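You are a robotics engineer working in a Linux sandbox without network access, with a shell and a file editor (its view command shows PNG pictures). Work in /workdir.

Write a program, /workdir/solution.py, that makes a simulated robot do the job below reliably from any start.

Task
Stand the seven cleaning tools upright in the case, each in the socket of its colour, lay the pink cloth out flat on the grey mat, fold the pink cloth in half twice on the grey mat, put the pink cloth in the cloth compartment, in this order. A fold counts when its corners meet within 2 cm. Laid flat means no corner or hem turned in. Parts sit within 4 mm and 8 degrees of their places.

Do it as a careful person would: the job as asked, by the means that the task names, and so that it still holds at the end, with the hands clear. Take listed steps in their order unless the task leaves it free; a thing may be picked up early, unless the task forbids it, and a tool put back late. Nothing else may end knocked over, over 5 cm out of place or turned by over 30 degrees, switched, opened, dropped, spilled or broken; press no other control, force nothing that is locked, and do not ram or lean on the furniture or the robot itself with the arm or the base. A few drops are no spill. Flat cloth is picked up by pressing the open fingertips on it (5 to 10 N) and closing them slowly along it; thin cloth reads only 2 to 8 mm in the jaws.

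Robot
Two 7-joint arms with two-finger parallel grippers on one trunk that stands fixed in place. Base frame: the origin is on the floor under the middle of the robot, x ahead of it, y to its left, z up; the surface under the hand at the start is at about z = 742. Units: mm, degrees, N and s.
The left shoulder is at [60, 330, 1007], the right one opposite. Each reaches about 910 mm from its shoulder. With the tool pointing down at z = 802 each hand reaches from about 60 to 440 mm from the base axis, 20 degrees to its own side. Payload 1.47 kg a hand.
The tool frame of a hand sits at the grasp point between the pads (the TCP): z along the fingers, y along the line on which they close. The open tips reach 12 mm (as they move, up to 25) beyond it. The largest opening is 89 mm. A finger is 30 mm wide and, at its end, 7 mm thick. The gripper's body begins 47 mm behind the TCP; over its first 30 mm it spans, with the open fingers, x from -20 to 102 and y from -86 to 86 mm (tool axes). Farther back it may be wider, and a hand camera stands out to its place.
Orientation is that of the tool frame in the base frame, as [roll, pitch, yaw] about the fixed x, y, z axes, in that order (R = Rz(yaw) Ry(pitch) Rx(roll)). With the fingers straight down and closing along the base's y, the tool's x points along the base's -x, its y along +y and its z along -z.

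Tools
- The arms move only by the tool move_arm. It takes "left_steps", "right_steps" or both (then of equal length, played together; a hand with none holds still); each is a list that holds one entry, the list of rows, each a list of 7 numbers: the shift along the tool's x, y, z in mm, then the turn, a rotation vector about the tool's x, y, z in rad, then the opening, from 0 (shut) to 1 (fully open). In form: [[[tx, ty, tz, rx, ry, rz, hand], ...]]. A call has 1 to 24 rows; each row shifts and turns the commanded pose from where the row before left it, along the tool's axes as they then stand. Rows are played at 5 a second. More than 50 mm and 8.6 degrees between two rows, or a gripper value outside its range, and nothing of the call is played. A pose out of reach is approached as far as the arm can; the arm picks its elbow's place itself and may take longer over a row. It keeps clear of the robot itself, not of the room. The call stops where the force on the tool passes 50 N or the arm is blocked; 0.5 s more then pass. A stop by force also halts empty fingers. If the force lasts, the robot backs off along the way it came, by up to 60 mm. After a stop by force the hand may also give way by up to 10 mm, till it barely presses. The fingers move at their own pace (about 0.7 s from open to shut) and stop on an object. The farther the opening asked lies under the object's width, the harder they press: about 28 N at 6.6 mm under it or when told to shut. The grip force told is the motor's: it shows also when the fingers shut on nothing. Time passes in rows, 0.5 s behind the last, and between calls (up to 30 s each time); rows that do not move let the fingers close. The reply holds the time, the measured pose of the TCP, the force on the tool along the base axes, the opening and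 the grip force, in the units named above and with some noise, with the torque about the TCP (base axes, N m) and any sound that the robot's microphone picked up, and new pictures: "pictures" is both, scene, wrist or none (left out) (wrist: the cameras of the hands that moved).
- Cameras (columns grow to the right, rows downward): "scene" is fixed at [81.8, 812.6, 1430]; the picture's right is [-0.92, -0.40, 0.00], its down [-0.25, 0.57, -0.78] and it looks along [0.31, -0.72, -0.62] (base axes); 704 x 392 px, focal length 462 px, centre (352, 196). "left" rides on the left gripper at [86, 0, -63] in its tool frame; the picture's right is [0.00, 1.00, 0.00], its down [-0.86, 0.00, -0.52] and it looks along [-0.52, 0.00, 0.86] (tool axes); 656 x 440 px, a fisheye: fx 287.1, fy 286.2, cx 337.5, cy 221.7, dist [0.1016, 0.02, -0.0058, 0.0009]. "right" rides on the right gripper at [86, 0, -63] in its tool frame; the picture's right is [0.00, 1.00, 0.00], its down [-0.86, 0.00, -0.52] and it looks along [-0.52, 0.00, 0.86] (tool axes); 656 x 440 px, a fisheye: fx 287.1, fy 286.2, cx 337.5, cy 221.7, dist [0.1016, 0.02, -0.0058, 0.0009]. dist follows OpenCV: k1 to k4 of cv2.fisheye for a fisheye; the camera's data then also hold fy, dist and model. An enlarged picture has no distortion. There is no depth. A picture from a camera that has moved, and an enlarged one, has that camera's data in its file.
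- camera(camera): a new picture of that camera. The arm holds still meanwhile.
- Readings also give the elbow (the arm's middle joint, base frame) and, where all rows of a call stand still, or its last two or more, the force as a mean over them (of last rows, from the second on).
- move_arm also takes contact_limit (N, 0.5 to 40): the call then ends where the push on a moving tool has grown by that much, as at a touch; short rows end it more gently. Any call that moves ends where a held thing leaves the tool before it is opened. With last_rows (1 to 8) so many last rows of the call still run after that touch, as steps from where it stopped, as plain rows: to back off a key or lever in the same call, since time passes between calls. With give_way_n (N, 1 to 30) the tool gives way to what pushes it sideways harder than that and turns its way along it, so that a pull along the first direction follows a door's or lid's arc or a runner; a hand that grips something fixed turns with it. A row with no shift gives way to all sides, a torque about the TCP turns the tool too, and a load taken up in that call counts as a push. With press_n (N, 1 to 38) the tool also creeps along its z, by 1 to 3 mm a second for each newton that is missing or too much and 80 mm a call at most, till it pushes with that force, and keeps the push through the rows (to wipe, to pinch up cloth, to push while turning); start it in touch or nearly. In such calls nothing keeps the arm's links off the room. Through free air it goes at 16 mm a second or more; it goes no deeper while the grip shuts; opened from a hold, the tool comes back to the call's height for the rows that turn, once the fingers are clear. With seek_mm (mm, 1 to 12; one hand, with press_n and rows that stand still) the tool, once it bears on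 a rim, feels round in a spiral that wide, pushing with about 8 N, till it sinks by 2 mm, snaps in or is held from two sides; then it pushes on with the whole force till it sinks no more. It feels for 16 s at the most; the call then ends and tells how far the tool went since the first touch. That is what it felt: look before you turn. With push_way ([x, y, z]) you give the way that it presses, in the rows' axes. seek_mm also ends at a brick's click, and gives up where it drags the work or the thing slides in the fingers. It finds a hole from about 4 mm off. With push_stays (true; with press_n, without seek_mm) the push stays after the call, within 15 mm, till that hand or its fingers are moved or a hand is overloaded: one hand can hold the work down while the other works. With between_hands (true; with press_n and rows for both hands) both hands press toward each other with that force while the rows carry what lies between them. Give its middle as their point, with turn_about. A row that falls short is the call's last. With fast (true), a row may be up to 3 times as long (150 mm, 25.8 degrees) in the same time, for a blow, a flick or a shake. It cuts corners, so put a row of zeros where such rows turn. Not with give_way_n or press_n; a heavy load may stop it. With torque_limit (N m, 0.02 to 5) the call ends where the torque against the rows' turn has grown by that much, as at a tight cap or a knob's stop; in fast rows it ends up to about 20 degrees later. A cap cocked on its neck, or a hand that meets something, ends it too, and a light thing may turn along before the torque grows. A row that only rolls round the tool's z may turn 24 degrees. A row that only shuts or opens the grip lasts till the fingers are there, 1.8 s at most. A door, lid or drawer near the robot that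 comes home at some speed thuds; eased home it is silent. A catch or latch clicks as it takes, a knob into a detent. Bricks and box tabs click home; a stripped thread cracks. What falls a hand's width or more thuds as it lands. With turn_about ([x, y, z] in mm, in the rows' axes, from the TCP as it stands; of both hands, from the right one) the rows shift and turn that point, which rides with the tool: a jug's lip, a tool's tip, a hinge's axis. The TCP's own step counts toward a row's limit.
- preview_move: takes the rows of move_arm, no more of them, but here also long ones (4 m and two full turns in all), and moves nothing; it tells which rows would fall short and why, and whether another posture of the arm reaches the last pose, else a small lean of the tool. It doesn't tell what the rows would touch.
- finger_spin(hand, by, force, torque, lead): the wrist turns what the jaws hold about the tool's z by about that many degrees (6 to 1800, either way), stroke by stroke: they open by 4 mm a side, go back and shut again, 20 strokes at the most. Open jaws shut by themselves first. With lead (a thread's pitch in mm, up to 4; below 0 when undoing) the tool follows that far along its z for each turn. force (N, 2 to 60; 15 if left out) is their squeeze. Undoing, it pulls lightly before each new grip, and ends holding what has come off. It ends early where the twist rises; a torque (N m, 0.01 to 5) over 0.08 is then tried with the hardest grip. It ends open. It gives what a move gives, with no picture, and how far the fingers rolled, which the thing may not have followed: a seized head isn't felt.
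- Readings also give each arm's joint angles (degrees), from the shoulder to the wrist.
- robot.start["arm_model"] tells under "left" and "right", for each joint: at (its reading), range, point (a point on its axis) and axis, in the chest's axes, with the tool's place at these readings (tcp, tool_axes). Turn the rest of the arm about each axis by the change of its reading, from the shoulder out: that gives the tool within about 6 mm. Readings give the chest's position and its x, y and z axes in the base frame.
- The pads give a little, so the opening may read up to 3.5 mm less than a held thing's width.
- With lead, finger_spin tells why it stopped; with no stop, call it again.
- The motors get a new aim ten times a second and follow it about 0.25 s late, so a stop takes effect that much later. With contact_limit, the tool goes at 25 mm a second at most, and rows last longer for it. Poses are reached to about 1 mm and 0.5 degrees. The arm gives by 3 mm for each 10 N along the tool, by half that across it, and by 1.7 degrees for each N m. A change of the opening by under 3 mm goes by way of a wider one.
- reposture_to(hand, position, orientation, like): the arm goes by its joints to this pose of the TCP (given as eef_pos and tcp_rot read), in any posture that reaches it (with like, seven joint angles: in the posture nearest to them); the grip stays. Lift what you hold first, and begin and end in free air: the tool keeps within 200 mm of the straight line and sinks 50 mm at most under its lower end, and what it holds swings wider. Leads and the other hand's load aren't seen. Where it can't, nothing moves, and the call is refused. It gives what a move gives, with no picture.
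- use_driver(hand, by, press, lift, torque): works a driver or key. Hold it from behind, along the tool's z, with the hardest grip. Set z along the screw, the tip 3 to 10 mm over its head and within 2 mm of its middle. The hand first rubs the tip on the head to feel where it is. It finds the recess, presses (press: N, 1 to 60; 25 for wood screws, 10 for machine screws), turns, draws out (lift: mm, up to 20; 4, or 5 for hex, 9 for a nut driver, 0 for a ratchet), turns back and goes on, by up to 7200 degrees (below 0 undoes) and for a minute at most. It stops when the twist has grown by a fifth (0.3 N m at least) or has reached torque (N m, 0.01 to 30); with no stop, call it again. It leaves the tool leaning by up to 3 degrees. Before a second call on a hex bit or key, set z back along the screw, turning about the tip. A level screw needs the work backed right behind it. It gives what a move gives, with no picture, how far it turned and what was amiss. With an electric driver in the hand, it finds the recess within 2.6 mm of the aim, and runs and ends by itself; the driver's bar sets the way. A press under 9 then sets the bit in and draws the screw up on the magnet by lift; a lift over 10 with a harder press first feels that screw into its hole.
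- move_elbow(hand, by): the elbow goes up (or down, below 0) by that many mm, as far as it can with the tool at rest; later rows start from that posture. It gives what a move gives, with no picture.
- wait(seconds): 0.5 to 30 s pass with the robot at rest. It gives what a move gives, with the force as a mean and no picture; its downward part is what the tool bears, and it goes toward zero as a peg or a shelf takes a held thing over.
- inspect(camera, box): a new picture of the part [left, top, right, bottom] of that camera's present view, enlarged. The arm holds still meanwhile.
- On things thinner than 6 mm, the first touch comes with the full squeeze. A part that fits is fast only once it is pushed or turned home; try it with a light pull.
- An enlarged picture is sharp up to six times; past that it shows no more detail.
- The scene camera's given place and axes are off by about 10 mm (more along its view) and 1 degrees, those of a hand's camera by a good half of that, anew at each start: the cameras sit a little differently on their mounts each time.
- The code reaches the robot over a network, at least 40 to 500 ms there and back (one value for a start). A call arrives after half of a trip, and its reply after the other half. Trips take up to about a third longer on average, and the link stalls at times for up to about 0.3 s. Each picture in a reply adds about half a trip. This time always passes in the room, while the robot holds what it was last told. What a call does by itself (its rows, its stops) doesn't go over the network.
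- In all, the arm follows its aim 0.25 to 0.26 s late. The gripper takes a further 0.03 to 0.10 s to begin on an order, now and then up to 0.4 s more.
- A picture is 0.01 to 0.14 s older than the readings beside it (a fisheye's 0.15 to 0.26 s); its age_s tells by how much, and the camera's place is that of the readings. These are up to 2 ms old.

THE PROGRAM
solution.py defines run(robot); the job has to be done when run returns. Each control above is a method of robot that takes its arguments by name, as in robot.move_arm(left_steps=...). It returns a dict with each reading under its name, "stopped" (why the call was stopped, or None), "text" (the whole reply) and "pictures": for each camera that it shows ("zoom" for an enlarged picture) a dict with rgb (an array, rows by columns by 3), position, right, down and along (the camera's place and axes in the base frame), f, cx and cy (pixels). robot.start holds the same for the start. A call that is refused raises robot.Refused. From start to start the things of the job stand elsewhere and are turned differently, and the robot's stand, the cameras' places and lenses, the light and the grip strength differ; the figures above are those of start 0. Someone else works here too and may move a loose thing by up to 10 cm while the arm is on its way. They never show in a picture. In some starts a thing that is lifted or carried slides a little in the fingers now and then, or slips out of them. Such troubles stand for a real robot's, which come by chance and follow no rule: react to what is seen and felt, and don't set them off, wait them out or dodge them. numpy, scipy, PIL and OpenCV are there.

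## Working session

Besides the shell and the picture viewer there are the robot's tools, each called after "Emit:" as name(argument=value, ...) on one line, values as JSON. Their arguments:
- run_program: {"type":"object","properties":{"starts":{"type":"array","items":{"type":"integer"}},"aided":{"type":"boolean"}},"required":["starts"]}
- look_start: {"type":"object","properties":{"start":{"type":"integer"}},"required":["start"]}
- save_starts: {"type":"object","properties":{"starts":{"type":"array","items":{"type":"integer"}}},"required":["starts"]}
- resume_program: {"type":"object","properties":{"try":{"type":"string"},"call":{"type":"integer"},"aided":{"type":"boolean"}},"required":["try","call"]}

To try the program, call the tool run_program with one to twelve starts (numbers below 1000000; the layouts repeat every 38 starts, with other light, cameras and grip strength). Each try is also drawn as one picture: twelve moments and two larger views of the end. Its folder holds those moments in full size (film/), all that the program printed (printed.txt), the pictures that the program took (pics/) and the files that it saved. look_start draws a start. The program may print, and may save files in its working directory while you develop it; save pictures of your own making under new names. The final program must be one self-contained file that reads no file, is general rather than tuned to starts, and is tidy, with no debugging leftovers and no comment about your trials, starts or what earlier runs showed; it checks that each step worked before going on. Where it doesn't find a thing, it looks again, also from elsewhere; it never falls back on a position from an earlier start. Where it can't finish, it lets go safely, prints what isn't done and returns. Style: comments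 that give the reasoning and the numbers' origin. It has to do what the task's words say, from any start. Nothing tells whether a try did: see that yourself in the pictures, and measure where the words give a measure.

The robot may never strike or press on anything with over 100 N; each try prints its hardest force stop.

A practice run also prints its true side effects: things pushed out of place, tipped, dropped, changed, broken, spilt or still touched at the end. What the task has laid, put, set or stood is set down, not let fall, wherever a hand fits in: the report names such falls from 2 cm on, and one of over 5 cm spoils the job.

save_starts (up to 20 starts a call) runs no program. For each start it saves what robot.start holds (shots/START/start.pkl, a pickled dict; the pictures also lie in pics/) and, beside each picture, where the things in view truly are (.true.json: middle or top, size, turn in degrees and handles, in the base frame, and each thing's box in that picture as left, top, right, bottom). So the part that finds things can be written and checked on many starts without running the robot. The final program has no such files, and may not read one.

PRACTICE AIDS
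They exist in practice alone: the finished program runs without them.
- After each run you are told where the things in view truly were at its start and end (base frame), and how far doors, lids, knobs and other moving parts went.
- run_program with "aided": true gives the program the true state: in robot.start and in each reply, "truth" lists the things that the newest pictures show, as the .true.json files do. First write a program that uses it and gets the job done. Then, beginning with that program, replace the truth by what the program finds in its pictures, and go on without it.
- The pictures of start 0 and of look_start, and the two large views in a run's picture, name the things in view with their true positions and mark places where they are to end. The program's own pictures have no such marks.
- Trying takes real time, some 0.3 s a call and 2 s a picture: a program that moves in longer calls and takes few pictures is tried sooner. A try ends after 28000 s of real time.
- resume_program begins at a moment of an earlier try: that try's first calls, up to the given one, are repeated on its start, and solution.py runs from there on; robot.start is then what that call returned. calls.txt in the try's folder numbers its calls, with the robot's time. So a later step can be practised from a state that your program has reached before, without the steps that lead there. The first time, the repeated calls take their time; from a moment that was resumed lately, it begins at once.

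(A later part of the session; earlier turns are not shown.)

```bash
cd /workdir; cat src/40_tools.py; cat src/35_site.py
```

```text
# ------------------------------------------------------------------------------------------
# Packing the tools
# ------------------------------------------------------------------------------------------
SOCKET_DEPTH = CASE_TOP - CASE_FLOOR
SIDE_ROOM = 5.0     # between each open finger and the tool; neighbours stand from 18 mm away
GOOD_CLEARANCE = 4.0
TALLEST = max(kind.height for kind in KINDS)


@dataclass(frozen=True)
class Grip:
    """A way to hold a tool: the fingertips at a height on it, and the hand tilted from its axis
    toward the camera's side, about the line on which the fingers close."""
    hand: Hand
    kind: Kind
    tilt: float
    height: float

    @classmethod
    def for_packing(cls, hand, kind, tilt):
        """With 22 mm of the pads on the tool, as long as that leaves 5 mm over the case."""
        return cls(hand, kind, tilt, max(kind.shoulder - 22, SOCKET_DEPTH + 5 + corner_drop(tilt)))

    @property
    def gap(self):
        return 2 * (self.kind.radius + SIDE_ROOM)

    def pose(self, tool, yaw):
        """The hand's pose on the upright tool."""
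        return Pose.putting(TIP, tool.at(self.height), yaw, self.tilt * toward(yaw))


class Packer:
    """Takes the tools to their sockets."""

    def __init__(self, site):
        self.site, self.rig = site, site.rig
        self.loads = {}     # for a hand that holds a tool: the tool and the hand's pose as taken

    # -------------------------------------------------------------------------- planning
    def room(self, hand, pose, points, kind):
        """The hand's clearance at a pose on a tool, if it can get there and lift from there.
        The fingers are meant to come close to case and table, so 2 mm are enough for those."""
        if not (hand.reaches(pose) and hand.reaches(pose + 120 * UP)):
            return -np.inf
        points = pose.to_base(points)
        fixed = self.site.fixed_clearance(points)
        return min(self.site.tool_clearance(points, kind), fixed if fixed < 2 else np.inf)

    def best_yaw(self, grip, tool):
        """The clearance and yaw of the roomiest way round that an upright tool can be held."""
        points, options = hand_points(grip.hand, grip.gap), []
        most = 112 if abs(grip.tilt) < 50 else 63       # a steep tilt to the side winds the wrist further
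        for twist in range(-most, most + 1, 7):
            yaw = grip.hand.heading(tool.foot) + twist
            room = self.room(grip.hand, grip.pose(tool, yaw), points, tool.kind)
            options.append((min(room, 14) - abs(twist) / 60, room, yaw))
        return max(options)[1:]

    def choose_grip(self, tool):
        """The straightest grip with room and reach both at the tool and at its socket (or else
        the roomiest), and its clearance."""
        options = []
        for tilt, hand in itertools.product((0, 10, 20, -10, 30, -20, 38, 46), self.rig.hands):
            grip = Grip.for_packing(hand, tool.kind, tilt)
            options.append((grip, min(self.best_yaw(grip, at)[0] for at in (tool, self.site.socket(tool.kind)))))
            if options[-1][1] >= GOOD_CLEARANCE:
                break
        return max(options, key=lambda option: option[1])

    def choose_order(self, kinds):
        """The usual order; but a hand that has to lean out over the near sockets to reach the
        far ones must fill those first."""
        site, known = self.site, self.site.tools

        def tightest(order):
            site.tools, rooms = dict(known), [GOOD_CLEARANCE]
            for kind in order:
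                rooms += [self.choose_grip(known[kind])[1]] if known[kind].upright else []
                site.tools[kind] = site.socket(kind)
            site.tools = known
            return min(rooms)

        def lateness(kind, weight):
            return KINDS.index(kind) - weight * length(site.socket(kind).foot - self.rig.left.shoulder)

        if tightest(kinds) >= GOOD_CLEARANCE:
            return kinds
        return max((sorted(kinds, key=lambda kind: lateness(kind, weight)) for weight in (0, 0.03, 0.1, 1)), key=tightest)

    def free_places(self, kind):
        """Places on the bare table with 40 mm of room round them; roomy ones in easy reach first."""
        site = self.site
        places = level_grid(site.mat.to_base(TABLE_FROM_MAT.mean(axis=0)), 400, TABLE_Z, 40).reshape(-1, 3)
        places = places[site.on_table(places, 60) & (site.ground(places) == TABLE_Z)]
        rooms = np.array([min(site.tool_clearance(place[None], kind), site.case_distance(place[None])[0],
                              site.mat.to_local(place)[1] - MAT_SIZE[1] / 2) for place in places])
        costs = np.abs(length(places - self.rig.left.shoulder) - 560) / 5 - np.minimum(rooms, 110)
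        return [places[index] for index in np.argsort(costs) if rooms[index] > 40 + kind.radius]

    def grips_on_lying(self, tool, leans, shares=(0.7, 0.5)):
        """Each (grip, pose) with room on a lying tool, at these shares of its length. The fingers
        lean toward its foot by one of the given angles, with the camera toward its top (side 1)
        or toward its foot (-1)."""
        kind = tool.kind
        for (side, lean), share, hand in itertools.product(leans, shares, self.rig.hands):
            grip = Grip(hand, kind, side * (90 - lean), share * kind.shoulder)
            fingers = -np.sin(np.radians(lean)) * tool.axis - np.cos(np.radians(lean)) * UP
            past_axis = (kind.radius - 3 - corner_drop(lean)) / -fingers[2]
            pose = Pose.putting(TIP, tool.at(grip.height) + past_axis * fingers,
                                bearing(side * tool.axis), -lean * tool.axis[:2])
            if self.room(hand, pose, hand_points(hand, grip.gap), kind) > 2:
                yield grip, pose

    # -------------------------------------------------------------------------- moving
    def descend(self, hand, pose, heights):
        """Comes down on a pose in stages, each of which takes out what the last one missed.
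        Going on downward keeps the play in the joints to one side."""
        for height in heights:
            self.rig.move(hand.to(pose + height * UP, stride=12))

    def held(self, hand):
        tool, pose = self.loads[hand]
        return tool.carried(pose, hand.pose)

    def take(self, grip, pose):
        """Takes a tool at about that pose. Someone may have moved it, or put another beside it,
        so the hand looks again from just above and feels its way down."""
        site, rig, hand, kind = self.site, self.rig, grip.hand, grip.kind
        rig.rest(rig.other(hand))
        expected = site.tools[kind]
        over = expected.hull()[:, 2].max() + 20 + corner_drop(length(pose.lean)) - pose.to_base(TIP)[2]
        # A steeply tilted hand has its camera right over the tool, so it looks from further back.
        end_on = bool(expected.upright and length((pose.to_base(hand.camera_at) - expected.foot)[:2]) < 25)
        site.travel(hand, pose + over * UP + end_on * at_height(-55 * toward(pose.yaw), TALLEST - kind.height), grip.gap)
        rig.settle()
        site.check_neighbours(hand.look(), expected)
        tool = refit_tool(hand.look_closely(expected.hull(30)), expected)
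        if tool is None:
            raise Setback(f"the {kind.name} is no longer where it was")
        pose = pose.moved_with(expected.frame, tool.frame)
        self.descend(hand, pose, end_on * [over + TALLEST - kind.height] + [over - 8, over - 14])
        if rig.move(hand.to(pose, stride=4), contact_limit=4) and hand.pose.tcp[2] > pose.tcp[2] + 4:
            raise Setback(f"the fingers met something on their way to the {kind.name}")
        rig.move(hand.to(gap=2 * kind.radius - 8, rows=2), hand.to(rows=2))
        if abs(hand.gap - 2 * kind.radius) > 4:
            raise Setback(f"the {kind.name} is not between the fingers")
        self.loads[hand] = tool.carried(pose, hand.pose), hand.pose
        del site.tools[kind]

    def release(self, hand):
        tool, gap = self.held(hand), hand.gap + 2 * SIDE_ROOM
        del self.loads[hand]
        self.rig.move(hand.to(gap=gap), hand.to(rows=2))
        self.rig.move(hand.to(hand.pose + (tool.hull()[:, 2].max() + 30 - hand.tip[2]) * UP, stride=12))

    def set_down(self, hand, pose):
        """Lowers a held tool until it bears on what is under it, and lets go."""
        self.site.travel(hand, pose + 25 * UP, load=self.held(hand).hull())
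        self.rig.move(hand.to(pose + -10 * UP, stride=2), contact_limit=3)
        self.release(hand)

    def insert(self, grip):
        site, rig, hand, kind = self.site, self.rig, grip.hand, grip.kind
        yaw = self.best_yaw(grip, site.socket(kind))[1]
        site.travel(hand, grip.pose(site.socket(kind), yaw) + (SOCKET_DEPTH + 30) * UP, load=self.held(hand).hull())
        # Seen from the same place, rings and tool share the camera's errors, which so cancel.
        rig.settle()
        if not site.follow_case(hand.look_closely(socket_field(site.case))):
            raise Setback("the case is no longer where it was")
        tool = refit_held(hand.look_closely(self.held(hand).hull(20)), self.held(hand), hand.pose)
        if tool is None:
            raise Setback(f"the {kind.name} has shifted too far in the fingers")
        axis = tool.axis @ hand.pose.axes
        tilt = np.degrees(np.arctan2(axis[0], -axis[2]))
        home = Pose.putting(hand.pose.to_local(tool.foot), site.socket(kind).foot, yaw, tilt * toward(yaw))
        self.descend(hand, home + SOCKET_DEPTH * UP, (20, 12, 6))
        rig.move(hand.to(home + -8 * UP, stride=2), contact_limit=4)
        if hand.gap < 2 * kind.radius - 5:
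            raise Slipped(f"the {kind.name} has left the fingers")
        if hand.pose.tcp[2] - home.tcp[2] > 6:      # it bears on the rim or binds
            rig.move(hand.to(rows=3), press_n=8, seek_mm=4, push_way=(-UP @ hand.pose.axes).tolist())
        log('inserted', kind.name, hand.pose.tcp - home.tcp)
        if hand.pose.tcp[2] - home.tcp[2] > SOCKET_DEPTH / 2:
            raise Setback(f"the {kind.name} did not go into its socket")
        self.release(hand)
        site.tools[kind] = site.socket(kind)

    def stand_up(self, tool):
        """Stands a fallen tool on a free place. The hand can't go level so near the table, so
        it takes the tool at a slant and makes the quarter turn through the vertical. Where
        there is no room for that, the tool is first laid where there is."""
        kind, slants = tool.kind, ((1, 28), (-1, 45))
        places = self.free_places(kind)
        for (grip, pose), place in itertools.product(self.grips_on_lying(tool, slants), places):
            room, yaw = self.best_yaw(grip, Tool(kind, place, UP))
            if room > 3 * GOOD_CLEARANCE:
                self.take(grip, pose)
                foot = grip.hand.pose.to_local(self.held(grip.hand).foot)
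                return self.set_down(grip.hand, Pose.putting(foot, place, yaw, grip.tilt * toward(yaw)))
        steep = self.grips_on_lying(tool, itertools.product((1, -1), (0, 20, -20)), (0.5, 0.7, 0.3, 0.9, 0.2, 0.1))
        for (grip, pose), place, turn in itertools.product(steep, places, range(0, 360, 45)):
            axis = at_height(toward(turn), 0)
            laid = Tool(kind, place + kind.radius * UP - kind.height / 2 * axis, axis)
            goal = pose.moved_with(tool.frame, laid.frame) + (laid.foot[2] - tool.foot[2]) * UP
            if (self.room(grip.hand, goal, hand_points(grip.hand, grip.gap), kind) > GOOD_CLEARANCE
                    and any(self.grips_on_lying(laid, slants))):
                self.take(grip, pose)
                return self.set_down(grip.hand, goal)
        raise NoRoom(f"there is no way to stand the {kind.name} up")

    def let_go(self):
        """Puts back what a hand still holds, and takes the hands clear."""
        for hand in self.rig.hands:
            if hand in self.loads and hand.gap > hand.asked_gap + 3:
                self.set_down(hand, self.loads[hand][1])
            self.loads.pop(hand, None)
            if hand.tip[2] < TABLE_Z + 120:
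                self.rig.move(hand.to(gap=max(hand.gap + 6, hand.asked_gap)), hand.to(hand.pose + 60 * UP, stride=12))
            self.rig.rest(hand)

    def step(self):
        """Looks the table over and packs what is loose. Tells whether all was packed already."""
        site = self.site
        site.find_tools()
        loose = [kind for kind in KINDS if kind in site.tools and not site.packed(kind)]
        if not loose and len(site.tools) < len(KINDS):
            raise Setback("not found: " + ", ".join(kind.name for kind in KINDS if kind not in site.tools))
        for kind in self.choose_order(loose):
            tool = site.tools[kind]
            # One that there is no room for may get some when the others are out of its way.
            with suppress(NoRoom):
                if not tool.upright:
                    self.stand_up(site.right_way_round(tool))
                    break
                grip, room = self.choose_grip(tool)
                if room > 0:
                    self.take(grip, grip.pose(tool, self.best_yaw(grip, tool)[1]))
                    self.insert(grip)
        return not loose


# ------------------------------------------------------------------------------------------
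# What stands where, and how much room a hand has among it
# ------------------------------------------------------------------------------------------
def finger_reach(gap):
    """How far the fingertips lie beyond the TCP; they swing back as they open."""
    return float(np.interp(gap, [0, 15, 30, 45, 60, 75, 89], [24.3, 25.2, 24.9, 23.4, 21, 17.2, 12.3]))


def corner_drop(tilt):
    """How far a fingertip's corner lies under its middle when the hand is tilted edgeways."""
    return 15 * abs(np.sin(np.radians(tilt)))


@lru_cache
def hand_points(hand, gap):
    """Points on the outside of the hand, in the tool's axes, from boxes round its parts."""
    pad, end, knuckle = gap / 2, finger_reach(gap), 52 + 0.38 * gap
    finger = [(-15, 15, pad, pad + 7, end - 15, end), (-15, 15, pad, pad + 13, end - 52, end - 15),
              (-9, 9, pad, pad + 23, end - 52, end - 28), (-10, 10, pad, (pad + 23 + knuckle) / 2, end - 60, end - 45),
              (-10, 10, pad, knuckle, end - 85, end - 58)]
    boxes = [(box, 5) for box in finger] + [((a, b, -d, -c, e, f), 5) for a, b, c, d, e, f in finger]
    x, y, z = hand.camera_at
    boxes += [((-27, 27, -52, 52, -90, -47), 9), ((-56, 45, -50, 50, -290, -75), 20),
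              ((x - 14, x + 28, y - 15, y + 15, z - 34, z + 10), 9), ((30, x, -6, 6, -115, z - 15), 12)]
    points = []
    for box, pitch in boxes:
        low, high = np.array(box[::2], float), np.array(box[1::2], float)
        lines = [np.linspace(a, b, int((b - a) / pitch) + 2) for a, b in zip(low, high)]
        solid = np.stack(np.meshgrid(*lines), axis=-1).reshape(-1, 3)
        points.append(solid[np.any((solid == low) | (solid == high), axis=1)])
    return np.concatenate(points)


class Site:
    """The latest knowledge of the table."""

    def __init__(self, rig):
        self.rig = rig
        self.case = self.mat = None
        self.tools = {}

    def socket(self, kind):
        """The tool as it is to stand."""
        return Tool(kind, at_height(self.case.to_base(kind.socket), CASE_FLOOR), UP)

    def packed(self, kind):
        tool = self.tools.get(kind)
        return tool is not None and tool.upright and length(tool.foot - self.socket(kind).foot) < 4

    def on_table(self, points, margin=0.0):
        local = self.mat.to_local(points)
        return np.all((local > TABLE_FROM_MAT[0] + margin) & (local < TABLE_FROM_MAT[1] - margin), axis=-1)

    def ground(self, points):
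        """The height of what a thing would rest on at these places."""
        def within(local, size):
            return np.all(np.abs(local) < size / 2, axis=-1)

        in_case = self.case.to_local(points)
        return np.select([within(in_case - COMPARTMENT_AT, COMPARTMENT_SIZE), within(in_case, CASE_SIZE),
                          within(self.mat.to_local(points), MAT_SIZE)], [CASE_FLOOR, CASE_TOP, MAT_Z], TABLE_Z)

    def case_distance(self, points):
        local = self.case.to_local(points)
        hollow = np.abs(local - COMPARTMENT_AT).max(axis=1) - COMPARTMENT_SIZE / 2
        solid = outside(*(np.abs(local) - CASE_SIZE / 2).T, points[:, 2] - CASE_TOP)
        return np.maximum(solid, np.minimum(-hollow, points[:, 2] - CASE_FLOOR))

    def fixed_clearance(self, points):
        """The least distance of these points from the table, the wall and the case."""
        wall = TABLE_FROM_MAT[1, 0] - self.mat.to_local(points)[:, 0].max()
        return min(points[:, 2].min() - TABLE_Z, wall, self.case_distance(points).min())

    def tool_clearance(self, points, ignore=None):
        return min((tool.distance(points).min() for tool in self.tools.values() if tool.kind is not ignore),
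                   default=np.inf)

    def clearance(self, points):
        return min(self.fixed_clearance(points), self.tool_clearance(points))

    def travel(self, hand, goal, gap=None, load=()):
        """Up, across and down, high enough to pass everything by 15 mm, also with the points
        of a load. The way across curves round the shoulder, where the arm can't go."""
        start = hand.pose
        points = np.concatenate([hand_points(hand, max(hand.gap, gap or 0)), start.to_local(np.reshape(load, (-1, 3)))])
        for height in min(start.tcp[2], goal.tcp[2]) + np.arange(0, 190, 10):
            ends = [[hand.heading(pose.tcp), length((pose.tcp - hand.shoulder)[:2]), max(pose.tcp[2], height),
                     wrap(pose.yaw, hand.heading(pose.tcp)), *pose.lean] for pose in (start, goal)]
            path = [hand.raised(Pose(at_height(hand.shoulder[:2] + radius * toward(heading), z), yaw, np.array(lean)), 0)
                    for heading, radius, z, yaw, *lean in np.linspace(*ends, 31)]
            if all(self.clearance(pose.to_base(points)) > 15 for pose in path):
                break
        self.rig.move(hand.to(path[0], stride=25))
        self.rig.move(*(hand.to(pose, gap) for pose in path[10::10]), hand.to(goal, stride=30))

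    def look_down(self, hand, place, distance=400, slant=0):
        self.rig.move(hand.to(hand.view_pose(at_height(place, TABLE_Z), distance, slant), OPEN))
        self.rig.settle()
        return hand.look()

    def search(self, hand, spot, name):
        """Looks at the table from one place after another on this hand's side."""
        for x, y in ((540, 220), (680, 300), (440, 150), (600, 60), (600, 450)):
            view = self.look_down(hand, (x, 80 + y * hand.side))
            found = spot(view)
            if found:
                return found
        raise Setback(f"the {name} was not found")

    def balance_white(self, hand):
        """The table round the case is neutral, so its colour is that of the light and camera."""
        view = hand.look()
        points = at_height(self.case.middle + 230 * toward(np.arange(0, 360, 2)), TABLE_Z)
        colours = np.stack([view.sample(channel, points) for channel in cv2.split(view.picture["rgb"])], axis=1)
        colours = colours[view.shows(points) & (colours.max(axis=1) < 250)].astype(float)
        if len(colours) > 10:
            light = colours[colours.min(axis=1) >= np.median(colours.min(axis=1))]
            hand.white = np.clip(np.median(light / light.mean(axis=1, keepdims=True), axis=0), 0.85, 1.15)

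    def calibrate(self, hand, views, doubt):
        """The given camera poses are off by more than the sockets' play. Seen from several
        sides and distances, the rings fix both the camera's true mount and the case."""
        sightings = []
        for distance, slant, twist in views:
            field = socket_field(self.case)
            self.rig.move(hand.to(hand.view_pose(field.mean(axis=0), distance, slant, twist, above=8)))
            self.rig.settle()
            if not sightings:
                self.balance_white(hand)
            view = hand.look_closely(field)
            rings = ring_middles(view, self.case)
            if len(rings) >= 3:
                sightings.append((view.picture, list(rings), view.project(at_height(list(rings.values()), CASE_TOP))))
        if len(sightings) < len(views) - 1:
            raise Setback("the rings were not seen well enough to calibrate")
        mount, case, errors = fit_mount(sightings, self.case, doubt)
        if errors.max() > 2:
            raise Setback("the views of the rings disagree")
        hand.mount = mount
        return case

    def survey(self):
        """Finds case and mat, and calibrates both cameras."""
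        rig, left, right = self.rig, self.rig.left, self.rig.right
        rig.rest(right)
        rig.rest(left)
        self.case = self.search(left, spot_case, "case")
        self.case = self.calibrate(left, ((380, 0, 0), (280, 0, 90), (220, -20, 0), (280, 0, -90), (330, 20, -20)), 30)
        rig.rest(left)
        self.calibrate(right, ((440, 15, 0), (400, 15, 70), (340, 0, 0), (400, 15, -70)), 1)
        self.mat = self.search(right, spot_mat, "mat")
        rig.rest(right)
        return True

    def follow_case(self, view):
        """Updates the case from the rings in a picture; tells whether they were about there."""
        rings = ring_middles(view, self.case)
        while rings:
            local, seen = np.array([kind.socket for kind in rings], float), np.array(list(rings.values()))
            # One or two rings can only confirm the case's place and trim it a little.
            shift = np.clip((seen - self.case.to_base(local)).mean(axis=0), -3, 3)
            case = fit_frame(local, seen) if len(rings) > 2 else Frame(self.case.middle + shift, self.case.turn)
            errors = length(case.to_base(local) - seen)
            if errors.max() < 0.8:
                packed = [kind for kind in KINDS if self.packed(kind)]
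                self.case = case
                self.tools.update({kind: self.socket(kind) for kind in packed})
                return True
            del rings[list(rings)[np.argmax(errors)]]
        return False

    def check_case(self, hand):
        """Looks closely at the rings, and for the whole case anew if they aren't there."""
        for slant in (0, 0, 12):
            field = socket_field(self.case)
            self.rig.move(hand.to(hand.view_pose(field.mean(axis=0), 380, slant, above=8)))
            self.rig.settle()
            if self.follow_case(hand.look_closely(field)):
                return
            self.case = self.search(hand, spot_case, "case")
        raise Setback("the rings on the case were not seen clearly")

    def spot_tool(self, kind, views, least=0.35):
        """The tool as it best explains these pictures: packed, standing or lying. Or None."""
        matches = [colour_match(view.rgb, kind) for view in views]

        def best_two(scores):
            """A true place looks right from two sides, even if it is hidden from others."""
            return np.tensordot([0.4, 0.6], np.sort(scores, axis=0)[-2:], 1)

        def rated(foot, axis, lowest=0.0):
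            foot, axis = (array.reshape(-1, 3) for array in np.broadcast_arrays(foot, axis))
            if not len(foot):
                return 0, None
            scores = best_two([Tool(kind, foot, axis).likeness(*seen, lowest) for seen in zip(views, matches)])
            return scores.max(), Tool(kind, foot[np.argmax(scores)], axis[np.argmax(scores)])

        def coloured(points):
            return points[best_two([view.sample(match, points) for view, match in zip(views, matches)]) > 0.5]

        places = level_grid(self.mat.to_base(TABLE_FROM_MAT.mean(axis=0)), 480, 0, 3.0).reshape(-1, 3)
        places = places[self.on_table(places, -30)]
        places[:, 2] = self.ground(places)
        level = at_height(toward(np.arange(0, 360, 12)), 0)
        low = 0.35 * kind.body      # under the label's white letters
        packed = rated(self.socket(kind).foot + level_grid(np.zeros(2), 2, 0, 2.0), UP, CASE_TOP - CASE_FLOOR)
        standing = rated(coloured(places + low * UP) - low * UP, UP)
        lying = rated(coloured(places + kind.radius * UP)[:, None] - low * level, level)
        # The more freedom a guess has, the better it has to fit.
        score, tool = max(packed, standing, (lying[0] - 0.1, lying[1]), key=lambda entry: entry[0])
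        offset = length((tool.at(low) - self.socket(kind).foot)[:2])
        # Little shows of a packed tool, and it may pass for a loose one near its socket. So one
        # that has been felt to go in counts as packed unless it is plainly seen elsewhere.
        if self.packed(kind) and (score < 0.6 or offset < 50):
            return self.socket(kind)
        if offset < 25:     # the ring of an empty socket has the same colour, and scores up to 0.62
            return self.socket(kind) if score > 0.65 else None
        return tool if score > least else None

    def find_tools(self):
        """Looks the table over until all the tools are found. Packed ones hide each other, so
        where there is doubt it looks at the sockets from close by, and then everywhere else."""
        hand, views = self.rig.left, []
        self.rig.rest(self.rig.right)
        self.rig.rest(hand)
        self.check_case(hand)
        for places, distance in ((self.mat.to_base([(-20, 580), (-90, 430), (-20, 280), (-90, 130)]), 400),
                                 (self.case.to_base([(-120, -70), (-120, 70)]), 290),
                                 (self.mat.to_base([(60, -40), (160, 250), (160, 500)]), 400)):
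            views += [self.look_down(hand, place, distance, slant=-12) for place in places]
            found = {kind: self.spot_tool(kind, views) for kind in KINDS}
            self.tools = {kind: tool for kind, tool in found.items() if tool}
            if all(tool and tool.foot[2] < CASE_TOP for tool in found.values()):
                return

    def right_way_round(self, tool):
        """Only the edges of its neutral top tell which way a fallen tool points. A shadow or
        a highlight may blur them in one view, so three are taken."""
        hand, guesses, contrasts = self.rig.left, [tool, tool.reversed], np.zeros(2)
        self.rig.rest(self.rig.right)
        for slant, aside in ((25, 0), (0, 20), (0, -20)):
            self.rig.move(hand.to(hand.view_pose(tool.at(tool.kind.body / 2), 290, slant, aside=aside), OPEN))
            self.rig.settle()
            view = hand.look_closely(tool.hull(45))
            fits = [refit_tool(view, guess) or guess for guess in guesses]
            contrasts += [fit.contrast for fit in fits]
            log('way', contrasts * 100, terr(tool))
        return fits[np.argmax(contrasts)]

    def check_neighbours(self, view, tool):
        """Makes sure that no other tool has been put near this one since the table was seen."""
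        for kind, known in self.tools.items():
            if kind is not tool.kind and not self.packed(kind) and length(known.foot - tool.foot) < 220:
                seen = self.spot_tool(kind, [view, view], 0.7)
                if seen and seen.upright and length(seen.foot - known.foot) > 20 and refit_tool(view, seen):
                    raise Setback(f"the {kind.name} has been moved")
```

```bash
cd /workdir; cut -c1-220 runs/100_start308/log.txt | head -70; ls runs/100_start308 | head -30; ls runs/100_start308/pics | wc -l; cat src/32_toolsee.py
```

```text
[1 4s]   . re_to 0  2r R [ 359.7 -500.1 1030.2] F[ 0.5 -1.2 -1.1] g89.0/0 J[-24 -26  -5 132  -2  74  -2]  
[2 7s]   . re_to 0  2r L [ 359.9  499.8 1029.8] F[-0.4  0.8 -0.2] g88.9/0 J[-23 -26  -5 132  -2  75  -2]  
[3 9s]   . e_arm 6  2r L [ 477.1  302.8 1055.9] F[0.6 0.4 0.6] g88.9/0 J[ -7 -26   9 132   6  56  -4]  
[6 12s]   . e_arm 3  1r L [ 601.8  247.8 1058.8] F[ 0.5 -1.1 -0.5] g88.9/0 J[ -5  -4  13 114   2  47  -2]  
[10 18s]   . e_arm 15  2r L [643.9 182.2 959.2] F[-1.7  0.1  0.3] g88.9/0 J[ 17  31   8  78 -28  79 112]  
[13 22s]   . e_arm 14  2r L [647.6 236.8 910.4] F[0.8 0.5 0.8] g88.9/0 J[-14  27  28  94 -14  59   9]  
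[16 28s]   . e_arm 14  2r L [664.8 288.3 956.9] F[-1.1 -0.8 -0.9] g88.9/0 J[-38  41  50  78  -7  75 -92]  
[19 30s]   . elbow 0  1r L [664.6 288.4 956. ] F[ 0.4 -0.9 -0.5] g88.9/0 J[-28  36  34  78   4  75 -99]  
[20 34s]   . e_arm 14  2r L [529.2 273.5 978.5] F[0.1 0.  0.6] g88.9/0 J[-25 -21  33 147  68  19 -78]  
[22 35s] mount [3.81, 2.58, 5.57, 0.06, -0.66, -0.15] [717.5 302.8] 44.09 err [0.13, 0.11, 0.11, 0.12, 0.22] [7, 7, 7, 7, 7]
[23 38s]   . e_arm 12  2r L [ 359.3  499.2 1030. ] F[-0.5  0.8  0. ] g88.9/0 J[-63 -30  27 132  14  76 -18]  
[24 42s]   . e_arm 14  2r R [ 541.7  130.8 1091.2] F[-0.1 -0.1  0.4] g89.0/0 J[ 15  12  31 101 -11  30   7]  
[28 48s]   . e_arm 12  2r R [ 608.9  131.6 1060.4] F[ 0.2  0.1 -0.3] g89.0/0 J[  6  42  47  64  -7  61 -74]  
[31 52s]   . e_arm 12  4r R [ 596.8  186.7 1011.5] F[0.9 0.3 0.2] g89.0/0 J[ 30  38  20  69 -16  49   8]  
[34 56s]   . e_arm 12  2r R [ 539.8  201.4 1060.3] F[-0.7  0.1  0.6] g89.0/0 J[ 56  35  -1  62 -28  65  89]  
[36 58s] mount [2.34, 1.85, -7.33, 0.03, 0.22, -0.38] [716.5 301.8] 43.88 err [0.11, 0.12, 0.08, 0.11] [7, 7, 7, 7]
[37 60s]   . e_arm 8  2r R [ 480.5 -165.2 1054.4] F[-0.5  1.3 -0.1] g89.0/0 J[ 35 -19 -12 127  -5  55   4]  
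[40 64s]   . e_arm 8  2r R [ 358.3 -499.7 1030.6] F[ 0.1 -0.1  0.3] g89.0/0 J[  8 -32 -30 131 -15  77  10]  
[41 66s]   . e_arm 8  1r L [ 596.   245.7 1058.2] F[-0.2  0.1  1.1] g88.9/0 J[-54  -9  60 115  12  48  -9]  
[43 67s]   case True 7 [717.6 303.3] 44.11
[44 70s]   . e_arm 6  2r L [ 589.9  524.4 1059.9] F[-0.3 -0.9  0.4] g88.9/0 J[-60  18  48  87 -14  76  10]  
[47 73s]   . e_arm 4  1r L [ 517.4  375.1 1060.8] F[-0.2 -0.9 -0.3] g88.9/0 J[-64 -14  52 111  12  72 -10]  
[50 76s]   . e_arm 4  1r L [ 588.7  227.4 1063. ] F[-0.7  0.3 -0.8] g88.9/0 J[-45  16  65  93 -15  76  10]  
[53 79s]   . e_arm 4  1r L [ 521.7   75.  1060.2] F[ 0.3 -0.6  0.1] g88.9/0 J[-36  14  74  97 -15  74  10]  
[55 80s]   spot green gel pot 4 [-3.1  1.5  0. ]
[55 80s]   spot purple dropper bottle 4 [-5.1  0.5  0.5]
[55 80s]   spot yellow keyboard brush 4 [-4.1 -0.5  0. ]
[55 80s]   spot blue screen spray 4 [-2.1 -1.5  0.5]
[55 80s]   spot teal lens pen 4 [-1.1  0.5  0. ]
[55 80s]   spot orange swab tube 4 [-1.1  1.5  0. ]
[55 80s]   spot red air duster 4 [-0.1  5.5  0.5]
[55 80s] grip green gel pot l 0
[56 88s]   . e_arm 1  3r L [ 522.6   73.5 1059.8] F[ 0.  -0.2 -0.1] g88.9/0 J[-36  15  73  96 -15  74  10]  
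[57 91s]   . e_arm 13  3r L [491.4 501.5 841.4] F[-0.3 -0.3  0.1] g46.1/0 J[-67  14  46 128 -14  44  31]  
[60 92s]     fit [13.5 -9.4] 0.06 0.0
[60 92s]   refit green gel pot None None
[60 92s] PRINT Setback: the green gel pot is no longer where it was
[61 95s]   . e_arm 6  1r L [490.8 500.3 902.4] F[-0.1  0.4  0.8] g52.0/0 J[-69   5  48 124  -4  53  24]  
[62 96s]   . e_arm 1  0r L [490.4 500.1 949.9] F[ 0.2  0.5 -0.7] g52.0/0 J[-69   0  48 120   0  60  21]  
[63 97s]   . e_arm 4  1r L [ 361.5  500.3 1030. ] F[ 0.1 -0.7 -0.2] g88.7/0 J[-67 -31  30 131  15  77 -19]  
[64 99s]   . e_arm 8  1r L [ 596.3  246.9 1061.8] F[ 0.4 -0.4  0.3] g88.7/0 J[-60 -12  64 114  16  48 -12]  
[66 100s]   case True 7 [717.8 303. ] 44.08
[67 103s]   . e_arm 6  1r L [ 591.6  523.8 1058.5] F[ 0.2 -1.  -0.9] g88.7/0 J[-64  20  54  86 -17  77  11]  
[70 106s]   . e_arm 4  1r L [ 518.   377.3 1061.2] F[ 0.4 -0.4 -0.1] g88.7/0 J[-70 -16  57 111  15  73 -12]  
[73 109s]   . e_arm 4  1r L [ 587.2  225.7 1060. ] F[0.  0.3 0.3] g88.7/0 J[-50  17  71  94 -17  75  12]  
[76 112s]   . e_arm 4  1r L [ 519.3   75.9 1060.6] F[-0.2  0.4 -0.5] g88.7/0 J[-39  17  78  96 -18  76  12]  
[78 114s]   spot green gel pot 4 [-0.1  3.5  0. ]
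[78 114s]   spot purple dropper bottle 4 [-2.1  3.5  0.5]
[78 114s]   spot yellow keyboard brush 4 [-4.1 -0.5  0. ]
[78 114s]   spot blue screen spray 4 [-2.1 -1.5  0.5]
[78 114s]   spot teal lens pen 4 [-1.1  0.5  0. ]
[78 114s]   spot orange swab tube 4 [-1.1  1.5  0. ]
[78 114s]   spot red air duster 4 [-0.1  5.5  0.5]
[78 114s] grip green gel pot l 0
[79 121s]   . e_arm 1  3r L [ 519.5   76.1 1060.6] F[ 0.  -0.1 -0.5] g88.7/0 J[-39  17  78  96 -18  76  12]  
[80 124s]   . e_arm 10  2r L [548.2 419.3 840. ] F[ 0.2 -0.2  0.3] g45.9/0 J[-61  24  54 120 -26  49  19]  
[83 125s]     fit [-0.3 -3.2] 0.54 0.91
[83 125s]   refit green gel pot [-0.3 -3.2  0. ] [-0.3  0.3  0. ]
[84 127s]   . e_arm 1  0r L [545.9 419.7 833.8] F[ 0.9 -0.3  0. ] g45.9/0 J[-61  24  53 120 -27  48  19]  
[85 127s]   . e_arm 1  0r L [547.6 419.  826.7] F[0.2 0.5 0.7] g45.9/0 J[-61  26  54 120 -28  47  20]  
[86 130s]   . e_arm 8 {'contact_limit': 4} 1r L [545.8 420.3 797.9] F[ 0.   0.  -0.4] g45.9/0 J[-58  29  49 121 -33  43  23]  
[87 131s]   . e_arm 4  1r L [545.7 420.4 798.1] F[-0.6  0.   0.1] g36.9/18 J[-58  29  49 121 -33  43  23]  
[88 132s]   . e_arm 2  1r L [546.5 420.2 828. ] F[ 0.  -0.2 -0.6] g36.9/19 J[-60  25  53 121 -28  47  20]  
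[89 134s]   . e_arm 7  2r L [652.4 271.6 858.9] F[-0.4 -0.3  0. ] g36.6/19 J[-33  41  50  92 -34  63  21]  
[91 136s]   case True 5 [717.5 302.5] 44.07
[92 136s]     fit [ 0.7 -0.4  2.7 -1.5] 0.72 0.94
[92 136s]   held green gel pot [-0.1 -0.4  2.7]
[93 138s]   . e_arm 1  1r L [650.1 271.3 849.9] F[ 0.1 -0.3 -1. ] g36.6/18 J[-35  41  51  95 -36  60  22]  
[94 138s]   . e_arm 1  1r L [650.9 270.5 842.1] F[-0.4 -0.8 -0.4] g36.6/19 J[-34  42  50  96 -37  59  22]  
[95 139s]   . e_arm 1  1r L [650.6 270.8 836.1] F[ 0.1  1.2 -0.1] g36.6/18 J[-34  42  50  96 -37  58  23]  
calls.txt
film
film.png
log.txt
pics
printed.txt
solution.py
288
# ------------------------------------------------------------------------------------------
# Seeing the tools
# ------------------------------------------------------------------------------------------
@dataclass(frozen=True)
class Tool:
    """Where a tool is. With arrays for foot and axis it stands for many guesses at once."""
    kind: Kind
    foot: np.ndarray        # the middle of its underside
    axis: np.ndarray
    contrast: float = 0.0   # along its edges, if it was fitted to a close picture

    @property
    def upright(self):
        return self.axis[2] > 0.9

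    @property
    def frame(self):
        return Frame(self.foot[:2], 0.0 if self.upright else bearing(self.axis))

    @property
    def reversed(self):
        """The other way round, with its coloured body in the same place."""
        return Tool(self.kind, self.at(self.kind.body), -self.axis)

    def at(self, height):
        return self.foot + height * self.axis

    def carried(self, start, end):
        """Where it is once the hand that holds it has gone from one pose to the other."""
        return Tool(self.kind, end.to_base(start.to_local(self.foot)), end.axes @ start.axes.T @ self.axis)

    def distance(self, points):
        kind, offsets = self.kind, points - self.foot
        along = offsets @ self.axis
        aside = length(offsets - along[:, None] * self.axis)
        # Caps jut out a little; on a shoulder sits a low cone, and then a neck of up to 8.5 mm.
        return np.minimum(outside(aside - kind.radius - 0.5, -along, along - min(kind.shoulder + 6, kind.height)),
                          outside(aside - 8.5, -along, along - kind.height))

    def surface(self, eye, heights, angles, beyond=0.0):
        """Points on its side (or that far beyond), at angles from the line that faces the eye."""
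        across = unit(np.cross(self.axis, eye - self.foot))
        frame = np.stack(np.broadcast_arrays(np.cross(across, self.axis), across, self.axis), axis=-2)
        local = [[*(self.kind.radius + beyond) * toward(angle), height]
                 for height in heights for angle in angles]
        return self.foot[..., None, :] + np.array(local) @ frame

    def hull(self, beyond=0.0):
        heights = np.linspace(-beyond, self.kind.height + beyond, 9)
        return self.surface(np.zeros(3), heights, range(0, 360, 30), beyond)

    def likeness(self, view, match, lowest=0.0):
        """From 0 to 1: how well the colour in a picture fills this body, and ends at its edges."""
        body, eye = self.kind.body, view.position
        heights = np.linspace(lowest + 5, body - 5, 6)

        def colour(*where):
            return view.sample(match, self.surface(eye, *where)).mean(axis=-1)

        spill = (2 * colour(heights, (-90, 90), 4) + colour([lowest - 9], (-25, 0, 25), 4)
                 + colour([self.kind.height - 4], [0], -self.kind.radius)) / 4
        # Seen from its end, the side is too narrow to tell anything.
        side_on = length(np.cross(unit(eye - self.at(body / 2)), self.axis))
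        return np.maximum(colour(heights, (-45, 0, 45)) - 1.5 * spill, 0) * np.clip(side_on / 0.15 - 1, 0, 1)

    def edges(self, eye):
        """Points on the edges that the eye sees, and for each a direction along its edge."""
        rims = ((self.kind.radius, 1.0), *self.kind.rims)
        aside = length(np.cross(eye - self.foot, self.axis))
        points, further = [], []
        for (radius, height), (next_radius, next_height) in zip(rims, (*rims[1:], (0, 0))):
            beyond = radius - self.kind.radius
            arc = np.linspace(-70, 70, 15) if next_radius else np.arange(0, 360, 15)
            points.append(self.surface(eye, [height], arc, beyond))
            further.append(self.surface(eye, [height], arc + 1, beyond))
            if abs(next_radius - radius) < 0.5:     # a straight side, with its two outlines
                grazing = np.degrees(np.arccos(min(radius / aside, 0.9)))
                heights = np.arange(height + 2, next_height - 1, 3)
                points.append(self.surface(eye, heights, (-grazing, grazing), beyond))
                further.append(points[-1] + self.axis)
        return np.concatenate(points), np.concatenate(further) - np.concatenate(points)


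def fit_tool(view, place, doubts):
    """The tool's exact pose in a close picture, or None if it is not there. place(x) gives the
    pose for a few numbers x, each of which is mostly within its doubt of zero. The pose is
    the one whose edges cross the most contrast, searched in ever finer grids."""
    eye, count = view.position, len(doubts)
    kind = place(np.zeros(count)).kind
    channels = cv2.split(np.log(cv2.GaussianBlur(view.rgb, (0, 0), 1.0) + 25))
    grid = np.array(list(itertools.product(np.linspace(-1, 1, {2: 41, 3: 21, 4: 13}[count]), repeat=count)))
    x = np.zeros(count)
    for reach in (12.0, 4.0, 1.5, 0.5):
        points, along = place(x).edges(eye)
        across = unit(np.cross(eye - points, along))
        steps = np.arange(-2 * reach - 1, 2 * reach + 1, 0.1)
        lines = points[:, None] + steps[:, None] * across[:, None]
        slopes = [gaussian_filter1d(view.sample(channel, lines), 2, order=1) / 0.1 for channel in channels]
        contrast = np.tanh(np.linalg.norm(slopes, axis=0) / 0.5)     # so that no edge outshouts the rest
        contrast = gaussian_filter1d(maximum_filter1d(contrast, 1 + 2 * int(reach / 2)), reach / 2)
        # How far each edge moves with each number; the grid is spread evenly over such moves.
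        rates = np.stack([np.sum((place(x + step).edges(eye)[0] - points) * across, axis=1)
                          for step in np.eye(count)])
        spread = rates @ rates.T / len(points) + 0.16 * np.eye(count)
        changes = reach * grid @ np.linalg.inv(np.linalg.cholesky(spread))
        cells = np.clip(np.rint((changes @ rates - steps[0]) / 0.1).astype(int), 0, len(steps) - 1)
        scores = contrast[np.arange(len(points)), cells].mean(axis=1)
        scores -= 0.025 * np.sum(np.log1p(((x + changes) / doubts) ** 2), axis=1)
        x = x + changes[np.argmax(scores)]
    log('    fit', x, scores.max(), place(x).likeness(view, colour_match(view.rgb, kind)))
    # A tool scores about 0.7 (0.4 from its end) and clutter 0.3. The right colour adds to that,
    # and so does being just where it was expected.
    support = 0.2 * place(x).likeness(view, colour_match(view.rgb, kind)) + 0.13 * (length(x) < 1.5)
    return replace(place(x), contrast=scores.max()) if scores.max() + support > 0.45 else None


def refit_tool(view, tool):
    """A tool that stands or lies where it was, give or take a centimetre, or None."""
    if tool.upright:
        return fit_tool(view, lambda x: Tool(tool.kind, tool.foot + [*x, 0], UP), (10, 10))
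    half = tool.kind.body / 2

    def place(x):
        axis = at_height(toward(bearing(tool.axis) + x[2]), 0)
        return Tool(tool.kind, tool.at(half) + [x[0], x[1], 0] - half * axis, axis)

    return fit_tool(view, place, (10, 10, 15))


def refit_held(view, tool, pose):
    """A held tool as it really sits: between flat pads it can slide and pivot, and across
    them it seems a little off by what is left of the camera's error."""
    pivot = (pose.to_base(TIP) - tool.foot) @ tool.axis

    def place(x):
        axis = Rotation.from_rotvec(x[3] * pose.axes[:, 1], degrees=True).apply(tool.axis)
        return Tool(tool.kind, tool.at(pivot) + pose.axes @ x[:3] - pivot * axis, axis)

    return fit_tool(view, place, (1, 1.5, 3, 1))
```

```bash
cd /workdir; cat src/20_rig.py; grep -n "def still_in" -A14 src/50_clothsee.py; grep -n "def seen" -A22 src/50_clothsee.py
```

```text
# ------------------------------------------------------------------------------------------
# The robot
# ------------------------------------------------------------------------------------------
OPEN = 89.0
STRIDE = 48.0       # mm and degrees per row, just under the limits of move_arm
SWING = 8.3
ROWS_PER_CALL = 24
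TIP = np.array([0.0, 0.0, 25.0])    # between the fingertips of a hand opened by up to 40 mm
# From the arm model: the last bend lies 247 mm behind the TCP and 76 mm off the tool's axis,
# and gets at most 649 mm from the shoulder. Near that end the arm is slow, so less is used.
WRIST_BACK, WRIST_ASIDE, ARM_LENGTH = 247.0, 76.0, 636.0
UPPER_ARM, FOREARM, ARM_FOLDED = 297.0, 352.0, 200.0
NEAREST = 250.0         # the hand meets its own arm when it comes much nearer to the shoulder
WRIST_TURN = 160.0      # the last joint turns 175 degrees either way; the elbow's swing uses some
EASY_POSTURE = (-20, -27, 0, 130, 0, 75, 0)     # elbow up, wrist mid-range


class Hand:
    """One arm with its gripper and camera."""

    def __init__(self, rig, name, side):
        self.rig, self.name, self.side = rig, name, side
        self.shoulder = np.array([60.0, 330.0 * side, 1007.0])
        self.asked_gap = OPEN
        self.mount, self.white = np.zeros(6), np.ones(3)
        view = View(rig.robot.start["pictures"][name], self.mount)
        self.camera_at = self.pose.to_local(view.position)
        self.camera_axes = view.axes @ self.pose.axes

    def reading(self, name):
        return self.rig.reply[f"{self.name}_{name}"]

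    @property
    def gap(self):
        return self.reading("finger_gap")

    @property
    def pose(self):
        tcp = np.array(self.reading("eef_pos"), float)
        axes = Rotation.from_euler("xyz", self.reading("tcp_rot"), degrees=True).as_matrix()
        # The last joint tells how far the wrist is wound up from the arm's own direction.
        wound = self.heading(tcp) + self.side * self.reading("joint angles")[6]
        return Pose.with_axes(tcp, axes, wound)

    @property
    def tip(self):
        return self.pose.to_base(TIP)

    @property
    def wound_up(self):
        """Whether the shoulder has swung round the long way, which leaves it little travel."""
        lift, roll = self.reading("joint angles")[1:3]
        return lift < 0 and abs(roll) > 90

    @property
    def rest_pose(self):
        """High, near and on its own side: out of the other hand's way and view."""
        return Pose(np.array([360.0, 500.0 * self.side, 1030.0]), 25.0 * self.side)

    def heading(self, point):
        return bearing(point[:2] - self.shoulder[:2])

    def reaches(self, pose, spare=0.0):
        back = pose.to_local(self.shoulder) + WRIST_BACK * UP
        span = np.hypot(back[2], length(back[:2]) - WRIST_ASIDE)
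        wound = abs(wrap(pose.yaw - self.heading(pose.tcp)))
        # With the hand in line with the forearm the wrist would have to flip, so keep it bent.
        # The raised elbow makes the forearm up to 62 degrees steeper than the arm as a whole.
        bend = (np.degrees(np.arctan2(length(back[:2]) - WRIST_ASIDE, -back[2]))
                - np.interp(span, [200, 400, 600, 650], [62, 55, 28, 10]))
        clear = length((pose.to_base(-120 * UP) - self.shoulder)[:2]) >= NEAREST
        return ARM_FOLDED <= span <= ARM_LENGTH - spare and wound <= WRIST_TURN and bend >= 12 and clear

    def to(self, pose=None, gap=None, stride=STRIDE, rows=1):
        """One leg of a move. Those of the two hands are played together when joined by |."""
        return {self: (pose, gap, stride, rows)}

    def tip_pose(self, point, yaw, lean=(0.0, 0.0)):
        """The fingertips at point, with a lean as near to this one as the arm allows."""
        for extra in sorted(range(-45, 91, 3), key=abs):
            pose = Pose.putting(TIP, point, yaw, lean + extra * toward(self.heading(point)))
            if self.reaches(pose):
                return pose
        raise Setback(f"the {self.name} hand can't reach {np.round(point)}")

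    def near_pose(self, point):
        """The fingertips as near to that point, and turned as little, as the arm does with ease."""
        heading, distance = self.heading(point), np.clip(length((point - self.shoulder)[:2]), 330, 780)
        return self.tip_pose(at_height(self.shoulder[:2] + distance * toward(heading), point[2]),
                             heading + np.clip(wrap(self.pose.yaw - heading), -140, 140), np.clip(self.pose.lean, -15, 15))

    def raised(self, pose, by):
        """That pose higher up, leaning out further if the arm needs it."""
        return self.tip_pose(pose.to_base(TIP) + by * UP, pose.yaw, pose.lean)

    def view_pose(self, target, distance, slant=0.0, twist=0.0, above=14.0, aside=0.0):
        """A pose whose camera sees target from that distance, from slant degrees off the
        vertical on the shoulder's side (or as near to that as the arm gets) and aside to the right.
        The target shows above the picture's middle, since the fingers fill the lower part."""
        heading = self.heading(target)
        sight = np.array([0, -np.sin(np.radians(above)), np.cos(np.radians(above))]) @ self.camera_axes
        upright = Pose(target, heading + twist).axes @ sight
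        own_lean = np.degrees(np.arccos(-upright[2])) * unit(upright[:2])
        for further, angle in itertools.product((0, 50, 100, 150, 200),
                                                sorted(range(-36, 57, 4), key=lambda a: abs(a - slant))):
            pose = Pose.putting(self.camera_at + (distance + further) * sight, target, heading + twist,
                                angle * toward(heading) + aside * toward(heading + 90) - own_lean)
            if self.reaches(pose, spare=10):
                return pose
        raise Setback(f"the {self.name} hand can't get a view of {np.round(target)}")

    def look(self):
        return View(self.rig.robot.camera(camera=self.name)["pictures"][self.name], self.mount, self.white)

    def look_closely(self, points):
        """An enlarged picture that takes in these points, as far as they are in view."""
        pose = self.pose
        right, down, along = self.camera_axes @ pose.axes.T
        whole = View(dict(self.rig.robot.start["pictures"][self.name], right=right, down=down,
                          along=along, position=pose.to_base(self.camera_at)), self.mount)
        return View(self.rig.enlarge(self.name, whole, points), self.mount, self.white)


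class Rig:
    """Turns poses into the robot's rows and keeps its latest readings."""

    def __init__(self, robot):
        self.robot = robot
        self.reply = robot.start
        self.left, self.right = self.hands = Hand(self, "left", 1), Hand(self, "right", -1)

    def other(self, hand):
        return self.right if hand is self.left else self.left

    def enlarge(self, camera, whole, points):
        """A picture of the part of a camera's whole view that these points are in."""
        pixels = whole.project(points).reshape(-1, 2)
        low = np.clip(pixels.min(axis=0) - 4, 0, whole.size - 40)
        high = np.clip(pixels.max(axis=0) + 4, low + 39, whole.size - 1)
        return self.robot.inspect(camera=camera, box=[int(v) for v in (*low, *high)])["pictures"]["zoom"]

    def look_from_afar(self, points):
        """The scene camera is not calibrated, so its pictures only serve to compare with each other."""
        whole = View(self.robot.start["pictures"]["scene"], np.zeros(6))
        return View(self.enlarge("scene", whole, points), np.zeros(6))

    def _rows(self, legs):
        """Rows for each hand that takes part, and the pose that each row ends in."""
        hands = [hand for hand in self.hands if any(hand in leg for leg in legs)]
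        states = {hand: [np.r_[hand.pose.tcp, hand.pose.yaw, hand.pose.lean, hand.asked_gap]]
                  for hand in hands}
        for leg in legs:
            ends = {hand: states[hand][-1].copy() for hand in hands}
            count = 1
            for hand, (pose, gap, stride, rows) in leg.items():
                if pose is not None:
                    ends[hand][:6] = *pose.tcp, wrap(pose.yaw, hand.heading(pose.tcp)), *pose.lean
                if gap is not None:
                    ends[hand][6] = gap
                change = ends[hand] - states[hand][-1]
                count = max(count, rows, length(change[:3]) / stride,
                            (abs(change[3]) + length(change[4:6])) / SWING)
            for hand in hands:
                states[hand] += list(np.linspace(states[hand][-1], ends[hand], int(np.ceil(count)) + 1)[1:])
        rows, poses = {}, {}
        for hand in hands:
            path = [Pose(state[:3], state[3], state[4:6]) for state in states[hand]]
            rows[hand] = [np.r_[a.to_local(b.tcp), Rotation.from_matrix(a.axes.T @ b.axes).as_rotvec(),
                                np.clip(state[6] / OPEN, 0, 1)].round(6).tolist()
                          for a, b, state in zip(path, path[1:], states[hand][1:])]
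            poses[hand] = path[1:]
        return rows, poses

    def _raise_elbows(self, legs):
        """Move by move an elbow sags outward. Reaching out from there would wind the shoulder
        up to its stop, so the elbow is raised before a long move."""
        for hand in self.hands:
            goals = [leg[hand][0] for leg in legs if hand in leg and leg[hand][0]]
            lift, roll = np.radians(hand.reading("joint angles")[1:3])
            sag = np.degrees(np.arcsin(abs(np.sin(lift) * np.sin(roll))))
            if sag > 20 and not hand.wound_up and any(length(goal.tcp - hand.pose.tcp) > 100 for goal in goals):
                self.reply = self.robot.move_elbow(hand=hand.name, by=200)

    def move(self, *legs, **options):
        """Plays the legs. Returns whether a touch (contact_limit) ended them early; any other
        early end is a Setback."""
        if not options:
            self._raise_elbows(legs)
        rows, poses = self._rows(legs)
        count = len(next(iter(rows.values())))
        # Rows go on from the commanded pose, which a loaded arm misses by up to 1 mm per N.
        leeway = {hand: 15 + length(np.array(hand.reading("force"))) for hand in rows}
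        for first in range(0, count, ROWS_PER_CALL):
            last = min(first + ROWS_PER_CALL, count)
            steps = {f"{hand.name}_steps": [rows[hand][first:last]] for hand in rows}
            self.reply = self.robot.move_arm(**steps, **options)
            stopped = self.reply["stopped"]
            if stopped and ("as much as was asked" in stopped or "seek_mm" in options):
                return True
            if stopped:
                raise (Slipped if "left the tool" in stopped else Setback)(stopped)
            for hand in rows:
                # A row out of reach ends a call without a stop. Pressing moves the hand too.
                if "press_n" not in options and length(hand.pose.tcp - poses[hand][last - 1].tcp) > leeway[hand]:
                    raise FellShort(f"the {hand.name} arm fell short")
                hand.asked_gap = rows[hand][last - 1][6] * OPEN
        return False

    def settle(self):
        """The arm lags by 0.25 s and a picture is as old again, so wait before measuring."""
        self.reply = self.robot.wait(seconds=0.5)

    def untwist(self, hand, pose, posture=EASY_POSTURE):
        """Goes to a pose in free air, with the joints as near to that posture as they can be."""
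        angles = Rotation.from_matrix(pose.axes).as_euler("xyz", degrees=True)
        self.reply = self.robot.reposture_to(hand=hand.name, position=pose.tcp.tolist(),
                                             orientation=angles.tolist(), like=list(posture))

    def rest(self, hand):
        """Takes an empty hand up and aside, and undoes any twist that its arm has gathered."""
        pose = hand.rest_pose
        if hand.pose.tcp[2] < 940:
            with suppress(FellShort):       # the other arm may be overhead
                self.move(hand.to(hand.raised(hand.pose, 950 - hand.pose.tcp[2])))
        twist = np.abs(np.subtract(hand.reading("joint angles"), EASY_POSTURE))[[0, 2, 4, 6]]
        if np.any(twist > [120, 90, 70, 130]):
            self.untwist(hand, pose)
        if length(hand.pose.tcp - pose.tcp) > 20 or hand.asked_gap < OPEN - 1:
            self.move(hand.to(pose, OPEN))


105:    def still_in(self, view):
106-        """Whether all the pink in a later view can belong to a cloth within this outline."""
107-        grid = level_grid(self.middle, 260, self.z, 4.0)
108-        pink = grid[view.resample(pinkness(view), grid) > 0]
109-        polygon = self.points[::8].astype(np.float32)
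110-        # A heap is up to 60 mm high, so each ray is followed that far up.
111-        rays = (view.position - pink) / (view.position[2] - self.z)
112-        within = [any(cv2.pointPolygonTest(polygon, tuple((foot + height * ray)[:2]), True) > -8
113-                      for height in (0, 20, 40, 60)) for foot, ray in zip(pink[::7], rays[::7])]
114-        return len(within) > 10 and np.mean(within) > 0.93
115-
116-    def _indices(self, along, start, stop):
117-        steps = (along + np.arange(start, stop, np.sign(stop - start) * OUTLINE_PITCH)) / OUTLINE_PITCH
118-        return np.rint(steps).astype(int) % len(self.points)
119-
73:    def seen(cls, view, middle, half, z=MAT_Z):
74-        """The outline of the largest pink patch within half of middle, or None."""
75-        pitch = max(OUTLINE_PITCH, half / 600)
76-        grid = level_grid(middle, half, z, pitch)
77-        pink = view.resample(pinkness(view), grid) > 0
78-        contours, _ = cv2.findContours(pink.astype(np.uint8), cv2.RETR_EXTERNAL, cv2.CHAIN_APPROX_NONE)
79-        contour = max(contours, key=cv2.contourArea, default=None)
80-        if contour is None or cv2.contourArea(contour) * pitch ** 2 < 0.05 * CLOTH_SIZE ** 2:
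81-            return None
82-        if cv2.contourArea(contour, oriented=True) < 0:
83-            contour = contour[::-1]
84-        points = gaussian_filter1d(grid[contour[:, 0, 1], contour[:, 0, 0], :2], 1.0, axis=0, mode="wrap")
85-        way = np.r_[0, np.cumsum(length(np.diff(points, axis=0)))]
86-        even = np.arange(0, way[-1], OUTLINE_PITCH)
87-        return cls(np.stack([np.interp(even, way, column) for column in points.T], axis=1), z)
88-
89-    def grown(self, margin):
90-        """The outline's points, that much further out, on its level."""
91-        forward = unit(np.roll(self.points, -6, axis=0) - np.roll(self.points, 6, axis=0))
92-        return at_height(self.points + margin * forward[:, ::-1] * [1, -1], self.z)
93-
94-    def measure_heights(self, view, others):
95-        """Each point of the outline lies somewhere on its ray in the view that it came from:
```

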